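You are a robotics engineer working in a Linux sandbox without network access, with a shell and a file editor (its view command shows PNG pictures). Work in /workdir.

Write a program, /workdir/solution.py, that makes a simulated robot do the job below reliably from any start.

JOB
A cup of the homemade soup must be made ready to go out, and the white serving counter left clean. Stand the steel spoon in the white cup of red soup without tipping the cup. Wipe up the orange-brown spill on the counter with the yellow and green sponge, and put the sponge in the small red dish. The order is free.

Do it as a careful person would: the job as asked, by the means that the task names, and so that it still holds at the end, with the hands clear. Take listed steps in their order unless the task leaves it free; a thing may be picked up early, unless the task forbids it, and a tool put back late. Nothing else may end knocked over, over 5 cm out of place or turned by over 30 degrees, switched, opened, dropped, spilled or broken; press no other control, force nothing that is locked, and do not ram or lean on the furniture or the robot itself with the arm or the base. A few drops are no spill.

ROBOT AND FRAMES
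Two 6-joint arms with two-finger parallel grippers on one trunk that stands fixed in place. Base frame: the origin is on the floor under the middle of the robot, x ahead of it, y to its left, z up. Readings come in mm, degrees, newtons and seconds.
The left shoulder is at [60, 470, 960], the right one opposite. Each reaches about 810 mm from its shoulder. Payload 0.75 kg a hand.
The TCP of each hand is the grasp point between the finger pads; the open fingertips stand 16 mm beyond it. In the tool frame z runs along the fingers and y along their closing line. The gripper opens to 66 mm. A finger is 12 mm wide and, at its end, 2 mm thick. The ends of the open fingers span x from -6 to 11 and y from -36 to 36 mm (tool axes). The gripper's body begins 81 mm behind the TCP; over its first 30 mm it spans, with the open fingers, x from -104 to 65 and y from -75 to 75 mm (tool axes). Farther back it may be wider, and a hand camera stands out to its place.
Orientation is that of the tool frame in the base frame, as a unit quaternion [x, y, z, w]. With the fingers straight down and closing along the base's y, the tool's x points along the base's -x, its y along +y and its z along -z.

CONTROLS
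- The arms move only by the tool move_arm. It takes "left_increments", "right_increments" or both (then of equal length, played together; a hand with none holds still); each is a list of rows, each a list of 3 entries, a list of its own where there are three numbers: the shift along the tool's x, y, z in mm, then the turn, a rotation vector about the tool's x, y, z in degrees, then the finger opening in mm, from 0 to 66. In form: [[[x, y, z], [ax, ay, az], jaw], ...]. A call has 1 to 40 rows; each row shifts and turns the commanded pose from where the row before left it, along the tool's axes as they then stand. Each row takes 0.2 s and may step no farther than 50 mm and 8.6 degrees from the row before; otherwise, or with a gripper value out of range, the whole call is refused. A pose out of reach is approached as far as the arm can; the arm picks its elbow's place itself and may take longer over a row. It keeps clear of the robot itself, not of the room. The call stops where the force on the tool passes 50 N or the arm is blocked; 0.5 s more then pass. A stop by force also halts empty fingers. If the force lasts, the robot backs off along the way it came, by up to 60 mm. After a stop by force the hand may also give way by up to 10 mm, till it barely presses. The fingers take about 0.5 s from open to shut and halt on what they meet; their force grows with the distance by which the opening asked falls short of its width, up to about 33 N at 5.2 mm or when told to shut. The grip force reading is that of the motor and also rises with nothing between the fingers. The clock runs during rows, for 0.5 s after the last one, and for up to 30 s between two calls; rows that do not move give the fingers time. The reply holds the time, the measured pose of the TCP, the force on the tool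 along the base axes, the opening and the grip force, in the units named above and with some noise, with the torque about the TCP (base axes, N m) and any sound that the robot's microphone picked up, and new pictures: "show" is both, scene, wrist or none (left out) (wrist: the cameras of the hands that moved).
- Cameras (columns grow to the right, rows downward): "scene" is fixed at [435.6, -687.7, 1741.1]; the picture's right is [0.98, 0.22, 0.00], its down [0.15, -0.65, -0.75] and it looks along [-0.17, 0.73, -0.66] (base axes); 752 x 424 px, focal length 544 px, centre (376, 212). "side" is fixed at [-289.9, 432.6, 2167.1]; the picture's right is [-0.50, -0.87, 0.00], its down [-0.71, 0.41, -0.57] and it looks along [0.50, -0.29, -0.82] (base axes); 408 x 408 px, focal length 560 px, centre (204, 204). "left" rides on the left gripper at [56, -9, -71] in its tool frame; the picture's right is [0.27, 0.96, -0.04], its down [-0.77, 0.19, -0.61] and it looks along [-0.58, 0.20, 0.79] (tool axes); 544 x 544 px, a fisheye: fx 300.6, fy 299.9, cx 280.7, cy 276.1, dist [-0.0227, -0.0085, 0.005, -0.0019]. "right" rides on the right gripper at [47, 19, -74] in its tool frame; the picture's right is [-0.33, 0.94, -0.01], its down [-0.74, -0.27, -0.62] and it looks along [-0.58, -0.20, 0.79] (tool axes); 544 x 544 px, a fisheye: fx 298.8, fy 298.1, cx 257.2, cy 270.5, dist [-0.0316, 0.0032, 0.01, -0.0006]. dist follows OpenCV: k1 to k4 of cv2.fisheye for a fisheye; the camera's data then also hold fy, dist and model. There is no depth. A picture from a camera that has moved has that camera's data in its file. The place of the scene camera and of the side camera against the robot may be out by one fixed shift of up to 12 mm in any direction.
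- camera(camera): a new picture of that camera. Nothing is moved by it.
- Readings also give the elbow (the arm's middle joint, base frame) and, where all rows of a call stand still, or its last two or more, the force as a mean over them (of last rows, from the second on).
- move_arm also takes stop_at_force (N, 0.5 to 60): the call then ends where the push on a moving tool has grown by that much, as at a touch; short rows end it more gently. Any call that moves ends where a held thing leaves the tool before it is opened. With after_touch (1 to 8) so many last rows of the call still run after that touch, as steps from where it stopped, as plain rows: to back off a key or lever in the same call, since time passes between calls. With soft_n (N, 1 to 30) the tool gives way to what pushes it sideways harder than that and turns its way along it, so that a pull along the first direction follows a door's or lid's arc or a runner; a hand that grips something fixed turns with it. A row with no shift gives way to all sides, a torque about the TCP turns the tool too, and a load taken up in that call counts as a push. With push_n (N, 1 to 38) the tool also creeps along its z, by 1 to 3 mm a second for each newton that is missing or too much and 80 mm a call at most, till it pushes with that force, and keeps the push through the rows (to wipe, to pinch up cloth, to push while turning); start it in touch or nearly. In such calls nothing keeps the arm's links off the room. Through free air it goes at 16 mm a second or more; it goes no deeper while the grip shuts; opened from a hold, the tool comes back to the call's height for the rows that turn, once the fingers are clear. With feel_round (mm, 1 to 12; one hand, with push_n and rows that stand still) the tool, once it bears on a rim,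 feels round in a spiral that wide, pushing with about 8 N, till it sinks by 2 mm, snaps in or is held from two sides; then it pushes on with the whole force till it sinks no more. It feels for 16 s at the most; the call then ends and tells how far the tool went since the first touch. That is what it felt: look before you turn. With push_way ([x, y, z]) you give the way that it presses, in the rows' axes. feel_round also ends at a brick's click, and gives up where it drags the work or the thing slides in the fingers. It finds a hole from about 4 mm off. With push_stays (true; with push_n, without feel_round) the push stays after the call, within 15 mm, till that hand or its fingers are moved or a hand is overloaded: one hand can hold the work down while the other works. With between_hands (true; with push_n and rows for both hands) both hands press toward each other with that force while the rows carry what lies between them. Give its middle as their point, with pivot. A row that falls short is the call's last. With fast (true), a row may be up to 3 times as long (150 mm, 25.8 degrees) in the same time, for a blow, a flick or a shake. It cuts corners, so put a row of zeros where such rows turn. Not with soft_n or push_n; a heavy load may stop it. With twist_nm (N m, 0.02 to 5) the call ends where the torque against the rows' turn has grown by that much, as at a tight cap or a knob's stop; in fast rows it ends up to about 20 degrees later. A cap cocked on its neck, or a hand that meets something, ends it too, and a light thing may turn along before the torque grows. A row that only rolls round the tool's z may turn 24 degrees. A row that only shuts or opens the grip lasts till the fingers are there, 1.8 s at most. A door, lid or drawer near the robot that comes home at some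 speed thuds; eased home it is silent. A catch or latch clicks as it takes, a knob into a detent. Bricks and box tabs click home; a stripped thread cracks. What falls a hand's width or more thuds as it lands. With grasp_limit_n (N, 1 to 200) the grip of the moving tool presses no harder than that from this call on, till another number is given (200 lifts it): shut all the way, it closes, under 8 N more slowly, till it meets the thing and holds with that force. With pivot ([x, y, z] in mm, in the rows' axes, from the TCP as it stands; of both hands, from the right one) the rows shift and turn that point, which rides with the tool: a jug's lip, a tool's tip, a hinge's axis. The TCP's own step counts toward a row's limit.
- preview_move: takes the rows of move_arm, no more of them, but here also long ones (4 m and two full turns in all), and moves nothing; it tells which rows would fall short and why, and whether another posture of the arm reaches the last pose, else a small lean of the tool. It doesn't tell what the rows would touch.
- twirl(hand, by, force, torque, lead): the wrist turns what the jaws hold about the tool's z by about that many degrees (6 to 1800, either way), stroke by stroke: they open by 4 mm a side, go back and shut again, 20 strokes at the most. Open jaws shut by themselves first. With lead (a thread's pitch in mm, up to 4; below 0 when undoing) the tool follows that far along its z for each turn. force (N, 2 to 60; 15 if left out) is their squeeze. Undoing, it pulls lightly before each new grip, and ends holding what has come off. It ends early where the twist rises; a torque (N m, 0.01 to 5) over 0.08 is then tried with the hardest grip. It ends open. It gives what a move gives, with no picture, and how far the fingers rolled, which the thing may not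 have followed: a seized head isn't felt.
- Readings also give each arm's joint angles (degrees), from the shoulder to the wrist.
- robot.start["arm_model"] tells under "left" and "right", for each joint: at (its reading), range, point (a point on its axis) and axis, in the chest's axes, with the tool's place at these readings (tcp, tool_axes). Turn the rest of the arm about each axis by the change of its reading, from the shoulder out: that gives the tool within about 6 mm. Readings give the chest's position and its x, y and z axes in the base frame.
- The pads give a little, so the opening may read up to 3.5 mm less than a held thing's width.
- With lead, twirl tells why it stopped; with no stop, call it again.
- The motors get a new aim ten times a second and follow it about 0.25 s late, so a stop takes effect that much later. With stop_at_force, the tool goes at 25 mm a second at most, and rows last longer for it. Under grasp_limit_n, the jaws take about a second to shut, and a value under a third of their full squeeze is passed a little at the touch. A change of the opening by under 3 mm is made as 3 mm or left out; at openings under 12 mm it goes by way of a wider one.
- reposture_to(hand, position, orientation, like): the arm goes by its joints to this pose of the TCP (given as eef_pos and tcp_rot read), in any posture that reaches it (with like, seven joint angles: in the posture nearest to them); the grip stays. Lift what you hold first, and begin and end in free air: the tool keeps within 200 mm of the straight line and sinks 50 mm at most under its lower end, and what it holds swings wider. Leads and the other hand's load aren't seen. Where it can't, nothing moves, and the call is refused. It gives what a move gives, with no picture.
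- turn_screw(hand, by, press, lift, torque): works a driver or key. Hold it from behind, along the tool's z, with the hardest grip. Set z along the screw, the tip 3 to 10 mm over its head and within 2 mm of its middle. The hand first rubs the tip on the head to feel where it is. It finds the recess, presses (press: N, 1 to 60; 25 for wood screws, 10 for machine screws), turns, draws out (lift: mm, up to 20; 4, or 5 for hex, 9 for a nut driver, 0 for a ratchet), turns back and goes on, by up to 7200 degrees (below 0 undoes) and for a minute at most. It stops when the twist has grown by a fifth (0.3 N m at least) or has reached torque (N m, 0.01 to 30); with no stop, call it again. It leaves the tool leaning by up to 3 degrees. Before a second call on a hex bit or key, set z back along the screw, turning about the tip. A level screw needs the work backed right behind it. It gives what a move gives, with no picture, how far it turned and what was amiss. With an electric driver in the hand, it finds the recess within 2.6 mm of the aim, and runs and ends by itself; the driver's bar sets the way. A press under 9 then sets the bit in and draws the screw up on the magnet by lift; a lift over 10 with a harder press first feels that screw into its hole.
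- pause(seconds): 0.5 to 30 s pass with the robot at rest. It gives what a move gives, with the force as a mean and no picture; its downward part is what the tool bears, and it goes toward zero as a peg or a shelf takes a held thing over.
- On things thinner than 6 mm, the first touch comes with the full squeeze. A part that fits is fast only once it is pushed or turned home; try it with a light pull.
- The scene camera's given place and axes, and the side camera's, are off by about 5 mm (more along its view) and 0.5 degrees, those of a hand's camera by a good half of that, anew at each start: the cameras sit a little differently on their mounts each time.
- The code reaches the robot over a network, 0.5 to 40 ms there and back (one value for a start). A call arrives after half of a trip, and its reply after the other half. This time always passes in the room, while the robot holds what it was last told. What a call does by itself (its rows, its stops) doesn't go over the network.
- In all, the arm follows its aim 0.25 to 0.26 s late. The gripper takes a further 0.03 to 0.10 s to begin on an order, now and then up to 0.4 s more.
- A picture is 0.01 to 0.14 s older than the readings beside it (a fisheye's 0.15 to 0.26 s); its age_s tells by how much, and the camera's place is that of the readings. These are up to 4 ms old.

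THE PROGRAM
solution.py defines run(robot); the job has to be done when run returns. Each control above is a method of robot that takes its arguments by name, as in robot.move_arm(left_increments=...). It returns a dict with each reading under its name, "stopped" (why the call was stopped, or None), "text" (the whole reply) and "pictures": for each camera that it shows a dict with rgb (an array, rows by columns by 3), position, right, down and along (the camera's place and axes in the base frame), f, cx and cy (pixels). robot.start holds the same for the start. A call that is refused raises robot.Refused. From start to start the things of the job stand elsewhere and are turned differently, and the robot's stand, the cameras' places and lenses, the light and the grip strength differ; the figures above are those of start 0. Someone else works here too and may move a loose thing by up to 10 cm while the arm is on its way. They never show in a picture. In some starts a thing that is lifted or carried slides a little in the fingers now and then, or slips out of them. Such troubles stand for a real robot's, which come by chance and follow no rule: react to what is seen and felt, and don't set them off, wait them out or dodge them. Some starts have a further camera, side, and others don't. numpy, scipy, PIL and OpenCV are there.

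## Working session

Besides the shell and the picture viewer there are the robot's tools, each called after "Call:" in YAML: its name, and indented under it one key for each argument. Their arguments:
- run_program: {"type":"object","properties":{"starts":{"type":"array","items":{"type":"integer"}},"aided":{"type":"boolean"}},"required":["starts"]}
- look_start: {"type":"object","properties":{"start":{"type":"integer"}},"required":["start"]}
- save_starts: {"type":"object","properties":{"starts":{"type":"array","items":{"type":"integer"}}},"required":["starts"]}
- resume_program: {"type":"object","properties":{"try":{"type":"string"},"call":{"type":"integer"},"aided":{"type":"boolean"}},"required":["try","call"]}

Start 0 reads:
clock: 0.0
left_eef_pos: [335.6, 306.5, 1142.8]
left_tcp_rot: [0.0, 1.0, 0.003, -0.004]
left_wrist_force: [1.0, 0.7, 0.4]
left_torque: [-0.01, -0.1, -0.01]
left_opening: 66.0
left_finger_force: 0.0
left_joint angles: [30.7, -5.0, 0.0, 79.8, 0.0, 105.9, 30.6]
left_elbow: [88.9, 453.2, 1264.0]
right_eef_pos: [300.2, -470.2, 1157.8]
right_tcp_rot: [0.003, 1.0, -0.001, -0.004]
right_wrist_force: [-0.9, 0.0, 0.5]
right_torque: [0.01, -0.05, 0.02]
right_opening: 66.0
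right_finger_force: 0.1
right_joint angles: [0.0, -19.3, 0.0, 90.9, -0.1, 108.9, 0.2]
right_elbow: [16.9, -470.1, 1262.9]
chest position: [0.0, -0.2, 959.9]
chest axes: [[1.0, 0.0, 0.0], [0.0, 1.0, 0.0], [0.0, 0.0, 1.0]]
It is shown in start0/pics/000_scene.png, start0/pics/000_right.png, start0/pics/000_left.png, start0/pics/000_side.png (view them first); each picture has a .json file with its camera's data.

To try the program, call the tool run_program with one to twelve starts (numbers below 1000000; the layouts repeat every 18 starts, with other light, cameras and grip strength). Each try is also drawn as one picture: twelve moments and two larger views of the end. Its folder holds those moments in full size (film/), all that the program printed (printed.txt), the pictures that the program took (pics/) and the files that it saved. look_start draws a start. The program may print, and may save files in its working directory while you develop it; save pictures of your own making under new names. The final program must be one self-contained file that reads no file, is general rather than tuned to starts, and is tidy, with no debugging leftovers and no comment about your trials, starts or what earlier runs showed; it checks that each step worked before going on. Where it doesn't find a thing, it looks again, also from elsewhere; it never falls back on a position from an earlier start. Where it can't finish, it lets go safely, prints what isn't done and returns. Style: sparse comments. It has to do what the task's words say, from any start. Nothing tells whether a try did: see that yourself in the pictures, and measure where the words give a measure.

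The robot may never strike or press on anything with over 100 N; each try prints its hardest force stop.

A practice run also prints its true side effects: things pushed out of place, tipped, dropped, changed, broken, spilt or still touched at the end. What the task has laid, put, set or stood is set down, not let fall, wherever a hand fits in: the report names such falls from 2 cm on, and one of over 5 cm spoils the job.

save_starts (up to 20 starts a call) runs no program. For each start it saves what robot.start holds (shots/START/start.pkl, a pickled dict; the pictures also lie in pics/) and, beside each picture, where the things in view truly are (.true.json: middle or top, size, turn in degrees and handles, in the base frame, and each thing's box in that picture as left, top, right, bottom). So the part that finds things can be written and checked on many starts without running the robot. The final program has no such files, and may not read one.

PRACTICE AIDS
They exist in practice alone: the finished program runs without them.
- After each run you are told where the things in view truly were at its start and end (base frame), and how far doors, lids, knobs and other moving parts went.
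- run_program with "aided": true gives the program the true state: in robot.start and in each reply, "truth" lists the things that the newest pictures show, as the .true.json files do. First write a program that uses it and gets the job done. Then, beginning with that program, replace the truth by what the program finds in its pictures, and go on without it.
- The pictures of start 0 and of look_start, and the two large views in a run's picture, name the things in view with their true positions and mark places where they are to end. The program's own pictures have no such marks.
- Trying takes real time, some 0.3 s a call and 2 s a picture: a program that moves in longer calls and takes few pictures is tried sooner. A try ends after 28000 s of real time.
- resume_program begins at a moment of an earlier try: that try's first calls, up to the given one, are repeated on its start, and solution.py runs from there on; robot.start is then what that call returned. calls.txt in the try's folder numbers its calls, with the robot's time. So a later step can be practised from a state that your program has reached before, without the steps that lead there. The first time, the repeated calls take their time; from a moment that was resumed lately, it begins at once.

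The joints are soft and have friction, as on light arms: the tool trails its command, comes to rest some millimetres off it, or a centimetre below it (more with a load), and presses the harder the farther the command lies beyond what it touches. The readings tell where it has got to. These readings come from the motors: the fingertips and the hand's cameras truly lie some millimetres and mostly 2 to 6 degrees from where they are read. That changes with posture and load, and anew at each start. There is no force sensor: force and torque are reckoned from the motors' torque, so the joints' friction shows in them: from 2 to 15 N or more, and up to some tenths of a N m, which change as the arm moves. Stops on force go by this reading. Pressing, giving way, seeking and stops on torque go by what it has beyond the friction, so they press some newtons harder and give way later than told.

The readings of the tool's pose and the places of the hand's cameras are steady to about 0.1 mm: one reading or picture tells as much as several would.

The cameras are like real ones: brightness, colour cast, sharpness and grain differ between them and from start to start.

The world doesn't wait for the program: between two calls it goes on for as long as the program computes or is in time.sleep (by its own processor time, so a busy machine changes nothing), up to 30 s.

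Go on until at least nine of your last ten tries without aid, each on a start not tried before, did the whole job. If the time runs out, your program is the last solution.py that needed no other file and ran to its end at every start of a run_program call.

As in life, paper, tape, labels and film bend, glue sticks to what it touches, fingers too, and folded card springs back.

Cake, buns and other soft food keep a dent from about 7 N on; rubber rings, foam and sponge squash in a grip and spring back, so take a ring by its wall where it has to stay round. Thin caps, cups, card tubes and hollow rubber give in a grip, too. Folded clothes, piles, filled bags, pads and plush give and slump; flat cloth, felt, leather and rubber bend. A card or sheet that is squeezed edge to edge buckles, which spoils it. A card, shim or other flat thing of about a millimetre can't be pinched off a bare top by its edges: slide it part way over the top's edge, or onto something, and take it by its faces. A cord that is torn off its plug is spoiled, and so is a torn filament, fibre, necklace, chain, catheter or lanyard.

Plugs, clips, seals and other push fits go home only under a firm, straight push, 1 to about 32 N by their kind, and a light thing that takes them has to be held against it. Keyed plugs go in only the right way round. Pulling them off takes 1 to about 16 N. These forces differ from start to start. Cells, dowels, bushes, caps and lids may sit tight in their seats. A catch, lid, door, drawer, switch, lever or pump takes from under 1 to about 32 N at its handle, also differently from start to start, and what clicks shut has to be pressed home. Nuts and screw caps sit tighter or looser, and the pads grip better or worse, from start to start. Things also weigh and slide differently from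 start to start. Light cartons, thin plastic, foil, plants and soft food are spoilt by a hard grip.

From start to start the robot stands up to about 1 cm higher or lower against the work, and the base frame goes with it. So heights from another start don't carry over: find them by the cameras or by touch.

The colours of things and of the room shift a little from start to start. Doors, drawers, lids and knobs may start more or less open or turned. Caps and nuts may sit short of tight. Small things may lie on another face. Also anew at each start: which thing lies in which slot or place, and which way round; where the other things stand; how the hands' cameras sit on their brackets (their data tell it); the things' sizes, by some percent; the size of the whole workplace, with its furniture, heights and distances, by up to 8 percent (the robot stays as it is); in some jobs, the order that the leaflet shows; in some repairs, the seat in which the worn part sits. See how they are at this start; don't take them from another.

```bash
cd /workdir; ls -laR . | head -50; cat start0/pics/*.json; nproc; python3 -c "import cv2, scipy, numpy; print(cv2.__version__, scipy.__version__, numpy.__version__)"
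```

```text
.:
total 16
drwxr-xr-x  4 agent agent 4096 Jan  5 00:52 .
drwxr-xr-x 22 root  root  4096 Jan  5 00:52 ..
drwxr-xr-x  2 agent agent 4096 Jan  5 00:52 pics
drwxr-xr-x  3 agent agent 4096 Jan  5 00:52 start0

./pics:
total 8
drwxr-xr-x 2 agent agent 4096 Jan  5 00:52 .
drwxr-xr-x 4 agent agent 4096 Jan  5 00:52 ..

./start0:
total 12
drwxr-xr-x 3 agent agent 4096 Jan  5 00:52 .
drwxr-xr-x 4 agent agent 4096 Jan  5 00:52 ..
drwxr-xr-x 2 agent agent 4096 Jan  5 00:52 pics

./start0/pics:
total 1384
drwxr-xr-x 2 agent agent   4096 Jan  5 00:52 .
drwxr-xr-x 3 agent agent   4096 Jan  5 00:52 ..
-rw-r--r-- 1 agent agent    272 Jan  1  1970 000_left.json
-rw-r--r-- 1 agent agent 306757 Jan  1  1970 000_left.png
-rw-r--r-- 1 agent agent    273 Jan  1  1970 000_right.json
-rw-r--r-- 1 agent agent 407510 Jan  1  1970 000_right.png
-rw-r--r-- 1 agent agent    195 Jan  1  1970 000_scene.json
-rw-r--r-- 1 agent agent 417577 Jan  1  1970 000_scene.png
-rw-r--r-- 1 agent agent    198 Jan  1  1970 000_side.json
-rw-r--r-- 1 agent agent 256396 Jan  1  1970 000_side.png
{"position": [280.3, 297.8, 1215.2], "right": [-0.2677, 0.9621, 0.0525], "down": [0.7729, 0.1818, 0.608], "along": [0.5753, 0.2033, -0.7922], "f": 300.6, "cx": 280.7, "cy": 276.1, "fy": 299.9, "dist": [-0.0227, -0.0085, 0.005, -0.0019], "model": "fisheye", "age_s": 0.173}{"position": [253.2, -452.6, 1232.4], "right": [0.3388, 0.9408, 0.0066], "down": [0.7437, -0.2721, 0.6106], "along": [0.5764, -0.2019, -0.7919], "f": 298.8, "cx": 257.2, "cy": 270.5, "fy": 298.1, "dist": [-0.0316, 0.0032, 0.01, -0.0006], "model": "fisheye", "age_s": 0.238}{"position": [435.6, -687.7, 1741.1], "right": [0.9752, 0.2215, 0.0], "down": [0.1471, -0.6476, -0.7477], "along": [-0.1656, 0.7291, -0.6641], "f": 543.6, "cx": 376.0, "cy": 212.0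, "age_s": 0.04}{"position": [-289.9, 432.6, 2167.1], "right": [-0.5014, -0.8652, 0.0], "down": [-0.7082, 0.4104, -0.5745], "along": [0.4971, -0.2881, -0.8185], "f": 560.5, "cx": 204.0, "cy": 204.0, "age_s": 0.021}2
4.12.0 1.16.1 2.3.5
```

View /workdir/start0/pics/000_scene.png

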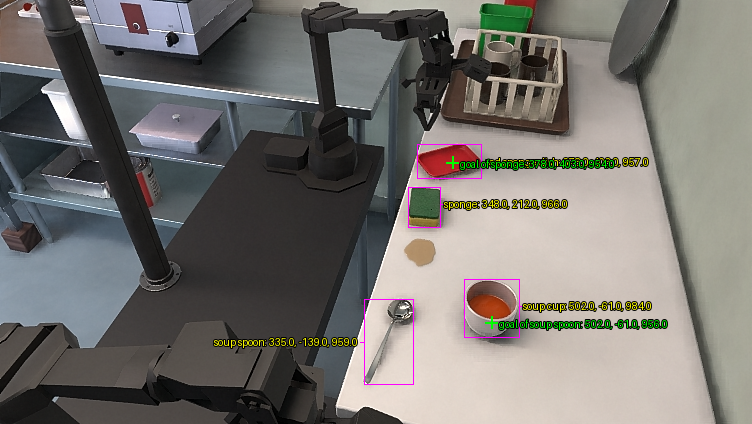

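View /workdir/start0/pics/000_right.png

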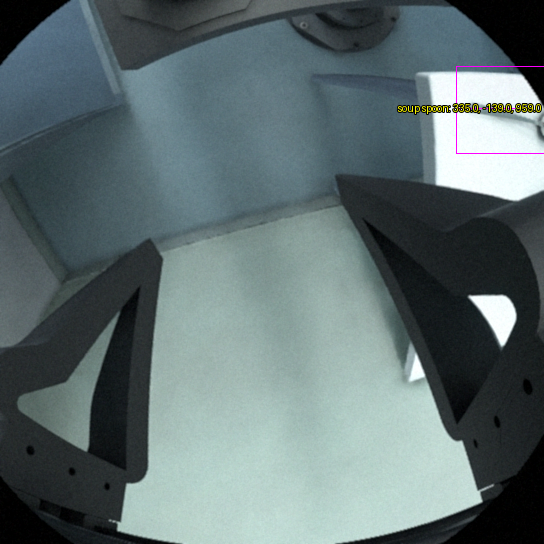

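View /workdir/start0/pics/000_left.png

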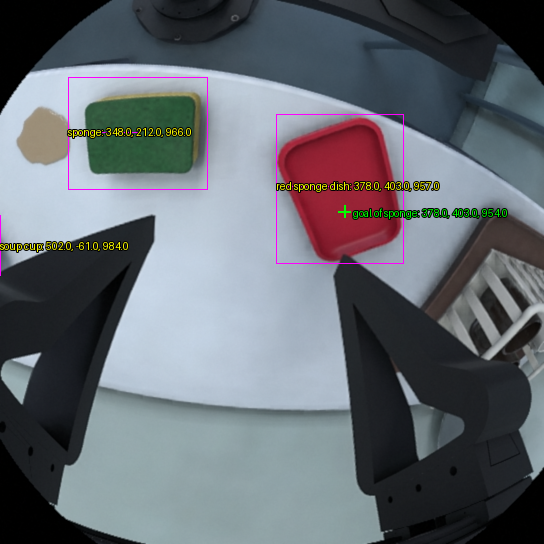

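View /workdir/start0/pics/000_side.png

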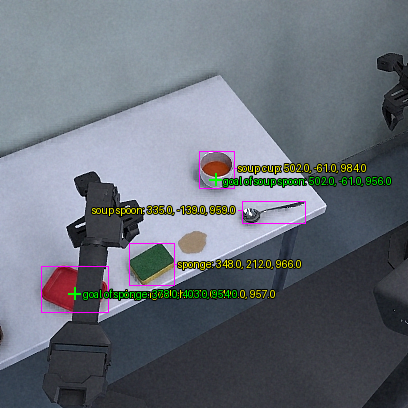

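Call:
save_starts:
  starts: [0,1,2,3,4,5,6,7,8,9,10,11,12,13,14,15,16,17]

```text
shots/0: start.pkl, pics/000_scene.true.json, pics/000_right.true.json, pics/000_left.true.json, pics/000_side.true.json
shots/1: start.pkl, pics/000_scene.true.json, pics/000_right.true.json, pics/000_left.true.json, pics/000_side.true.json
shots/2: start.pkl, pics/000_scene.true.json, pics/000_right.true.json, pics/000_left.true.json, pics/000_side.true.json
shots/3: start.pkl, pics/000_scene.true.json, pics/000_right.true.json, pics/000_left.true.json, pics/000_side.true.json
shots/4: start.pkl, pics/000_scene.true.json, pics/000_right.true.json, pics/000_left.true.json, pics/000_side.true.json
shots/5: start.pkl, pics/000_scene.true.json, pics/000_right.true.json, pics/000_left.true.json, pics/000_side.true.json
shots/6: start.pkl, pics/000_scene.true.json, pics/000_right.true.json, pics/000_left.true.json, pics/000_side.true.json
shots/7: start.pkl, pics/000_scene.true.json, pics/000_right.true.json, pics/000_left.true.json, pics/000_side.true.json
shots/8: start.pkl, pics/000_scene.true.json, pics/000_right.true.json, pics/000_left.true.json, pics/000_side.true.json
shots/9: start.pkl, pics/000_scene.true.json, pics/000_right.true.json, pics/000_left.true.json, pics/000_side.true.json
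shots/10: start.pkl, pics/000_scene.true.json, pics/000_right.true.json, pics/000_left.true.json, pics/000_side.true.json
shots/11: start.pkl, pics/000_scene.true.json, pics/000_right.true.json, pics/000_left.true.json, pics/000_side.true.json
shots/12: start.pkl, pics/000_scene.true.json, pics/000_right.true.json, pics/000_left.true.json, pics/000_side.true.json
shots/13: start.pkl, pics/000_scene.true.json, pics/000_right.true.json, pics/000_left.true.json, pics/000_side.true.json
shots/14: start.pkl, pics/000_scene.true.json, pics/000_right.true.json, pics/000_left.true.json, pics/000_side.true.json
shots/15: start.pkl, pics/000_scene.true.json, pics/000_right.true.json, pics/000_left.true.json, pics/000_side.true.json
shots/16: start.pkl, pics/000_scene.true.json, pics/000_right.true.json, pics/000_left.true.json, pics/000_side.true.json
shots/17: start.pkl, pics/000_scene.true.json, pics/000_right.true.json, pics/000_left.true.json, pics/000_side.true.json
```

```bash
cd /workdir; ls -R shots/0; cat shots/0/pics/000_scene.true.json; echo; python3 -c "
import pickle
d=pickle.load(open('shots/0/start.pkl','rb'))
for k,v in d.items():
    if k=='pictures':
        for c,p in v.items(): print(c,{a:(b if a!='rgb' else b.shape) for a,b in p.items()})
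    else: print(k,repr(v))
"
```

```text
shots/0:
pics
start.pkl

shots/0/pics:
000_left.json
000_left.png
000_left.true.json
000_right.json
000_right.png
000_right.true.json
000_scene.json
000_scene.png
000_scene.true.json
000_side.json
000_side.png
000_side.true.json
{"time_s": 0.0, "things": [{"name": "soup spoon", "centre": [335.0, -139.0, 959.0], "size": [177.0, 45.0, 18.0], "yaw": 79.0, "tilt": 0, "foot_top_z": [950.0, 969.0], "handles": [[331.0, -164.0, 959.0]], "box": [364, 299, 413, 384]}, {"name": "soup cup", "top": [502.0, -61.0, 956.0], "size": [42.0, 42.0], "yaw": 32.0}, {"name": "sponge", "centre": [348.0, 212.0, 966.0], "corners": [[382.0, 170.0, 953.0], [373.0, 259.0, 953.0], [313.0, 253.0, 953.0], [322.0, 164.0, 967.0]], "top_z": 982.0, "box": [408, 187, 440, 227]}, {"name": "sponge dish", "top": [378.0, 403.0, 954.0], "size": [78.0, 123.0], "yaw": -54.0}, {"name": "red sponge dish", "centre": [378.0, 403.0, 957.0], "size": [98.0, 143.0, 14.0], "yaw": -54.0, "tilt": 0, "foot_top_z": [950.0, 964.0], "box": [417, 144, 481, 178]}, {"name": "soup cup", "centre": [502.0, -61.0, 984.0], "size": [92.0, 90.0, 68.0], "yaw": 32.0, "tilt": 0, "foot_top_z": [950.0, 1019.0], "box": [464, 279, 519, 337]}]}
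stopped None
text 'clock: 0.0\nleft_eef_pos: [335.6, 306.5, 1142.8]\nleft_tcp_rot: [0.0, 1.0, 0.003, -0.004]\nleft_wrist_force: [1.0, 0.7, 0.4]\nleft_torque: [-0.01, -0.1, -0.01]\nleft_opening: 66.0\nleft_finger_force: 0.0\nleft_joint angles: [30.7, -5.0, 0.0, 79.8, 0.0, 105.9, 30.6]\nleft_elbow: [88.9, 453.2, 1264.0]\nright_eef_pos: [300.2, -470.2, 1157.8]\nright_tcp_rot: [0.003, 1.0, -0.001, -0.004]\nright_wrist_force: [-0.9, 0.0, 0.5]\nright_torque: [0.01, -0.05, 0.02]\nright_opening: 66.0\nright_finger_force: 0.1\nright_joint angles: [0.0, -19.3, 0.0, 90.9, -0.1, 108.9, 0.2]\nright_elbow: [16.9, -470.1, 1262.9]\nchest position: [0.0, -0.2, 959.9]\nchest axes: [[1.0, 0.0, 0.0], [0.0, 1.0, 0.0], [0.0, 0.0, 1.0]]'
clock 0.0
left_eef_pos [335.6, 306.5, 1142.8]
left_tcp_rot [0.0, 1.0, 0.003, -0.004]
left_wrist_force [1.0, 0.7, 0.4]
left_torque [-0.01, -0.1, -0.01]
left_opening 66.0
left_finger_force 0.0
left_joint angles [30.7, -5.0, 0.0, 79.8, 0.0, 105.9, 30.6]
left_elbow [88.9, 453.2, 1264.0]
right_eef_pos [300.2, -470.2, 1157.8]
right_tcp_rot [0.003, 1.0, -0.001, -0.004]
right_wrist_force [-0.9, 0.0, 0.5]
right_torque [0.01, -0.05, 0.02]
right_opening 66.0
right_finger_force 0.1
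right_joint angles [0.0, -19.3, 0.0, 90.9, -0.1, 108.9, 0.2]
right_elbow [16.9, -470.1, 1262.9]
chest position [0.0, -0.2, 959.9]
chest axes [[1.0, 0.0, 0.0], [0.0, 1.0, 0.0], [0.0, 0.0, 1.0]]
scene {'position': array([ 435.6, -687.7, 1741.1]), 'right': array([0.9752, 0.2215, 0.    ]), 'down': array([ 0.1471, -0.6476, -0.7477]), 'along': array([-0.1656,  0.7291, -0.6641]), 'f': 543.6, 'cx': 376.0, 'cy': 212.0, 'age_s': 0.04, 'rgb': (424, 752, 3)}
right {'position': array([ 253.2, -452.6, 1232.4]), 'right': array([0.3388, 0.9408, 0.0066]), 'down': array([ 0.7437, -0.2721,  0.6106]), 'along': array([ 0.5764, -0.2019, -0.7919]), 'f': 298.8, 'cx': 257.2, 'cy': 270.5, 'fy': 298.1, 'dist': array([-0.0316,  0.0032,  0.01  , -0.0006]), 'model': 'fisheye', 'age_s': 0.238, 'rgb': (544, 544, 3)}
left {'position': array([ 280.3,  297.8, 1215.2]), 'right': array([-0.2677,  0.9621,  0.0525]), 'down': array([0.7729, 0.1818, 0.608 ]), 'along': array([ 0.5753,  0.2033, -0.7922]), 'f': 300.6, 'cx': 280.7, 'cy': 276.1, 'fy': 299.9, 'dist': array([-0.0227, -0.0085,  0.005 , -0.0019]), 'model': 'fisheye', 'age_s': 0.173, 'rgb': (544, 544, 3)}
side {'position': array([-289.9,  432.6, 2167.1]), 'right': array([-0.5014, -0.8652,  0.    ]), 'down': array([-0.7082,  0.4104, -0.5745]), 'along': array([ 0.4971, -0.2881, -0.8185]), 'f': 560.5, 'cx': 204.0, 'cy': 204.0, 'age_s': 0.021, 'rgb': (408, 408, 3)}
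arm_model {'left': {'at': [30.69, -4.98, 0.0, 79.8, -0.02, 105.88, 30.62], 'range': [[-175.0, 175.0], [-104.0, 70.0], [0.0, 0.0], [2.0, 178.0], [-175.0, 175.0], [-105.0, 126.0], [-175.0, 175.0]], 'point': [[60.0, 470.0, -48.0], [60.0, 470.0, 0.0], [60.0, 470.0, 0.0], [88.6, 453.0, 304.0], [254.6, 354.5, 356.4], [337.6, 305.2, 382.6], [336.5, 305.9, 277.9]], 'axis': [[0.0, 0.0, -1.0], [0.5104, 0.8599, 0.0], [0.0, 0.0, 0.0], [0.5104, 0.8599, 0.0], [-0.8299, 0.4926, -0.2619], [0.5103, 0.86, 0.0004], [0.0103, -0.0066, 0.9999]], 'slides': [False, False, False, False, False, False, False], 'tcp': [335.6, 306.6, 182.9], 'tool_axes': [[-1.0, 0.0003, 0.0095], [0.0003, 1.0, 0.0066], [-0.0095, 0.0066, -0.9999]]}, 'right': {'at': [-0.02, -19.28, 0.0, 90.9, -0.06, 108.89, 0.18], 'range': [[-175.0, 175.0], [-104.0, 70.0], [0.0, 0.0], [2.0, 178.0], [-175.0, 175.0], [-105.0, 126.0], [-175.0, 175.0]], 'point': [[60.0, -470.0, -48.1], [60.0, -470.0, 0.0], [60.0, -470.0, 0.0], [17.1, -470.0, 302.8], [206.9, -470.0, 365.9], [301.8, -470.1, 397.4], [300.9, -470.2, 292.7]], 'axis': [[0.0, 0.0, 1.0], [0.0003, 1.0, 0.0], [0.0, 0.0, 0.0], [0.0003, 1.0, 0.0], [0.949, -0.0003, 0.3153], [0.0006, 1.0, -0.001], [-0.0088, -0.001, -1.0]], 'slides': [False, False, False, False, False, False, False], 'tcp': [300.1, -470.3, 197.7], 'tool_axes': [[-1.0, 0.0046, 0.008], [0.0046, 1.0, -0.0011], [-0.0081, -0.001, -1.0]]}}
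```

```bash
cd /workdir; mkdir -p dev; cat > dev/mont.py <<'E'
import pickle,sys,numpy as np,cv2
from PIL import Image
def load(s): return pickle.load(open(f'/workdir/shots/{s}/start.pkl','rb'))
def mont(ims,cols):
    h=max(i.shape[0] for i in ims); w=max(i.shape[1] for i in ims)
    rows=(len(ims)+cols-1)//cols
    o=np.zeros((rows*h,cols*w,3),np.uint8)
    for k,i in enumerate(ims):
        r,c=divmod(k,cols); o[r*h:r*h+i.shape[0],c*w:c*w+i.shape[1]]=i
    return o
if __name__=='__main__':
    for g in range(3):
        ims=[]
        for s in range(g*6,g*6+6):
            im=load(s)['pictures']['scene']['rgb'].copy()
            cv2.putText(im,str(s),(5,25),0,1,(255,255,0),2); ims.append(im)
        Image.fromarray(mont(ims,2)).save(f'/workdir/dev/scene{g}.png')
E
python3 dev/mont.py
```

```text
(no output)
```

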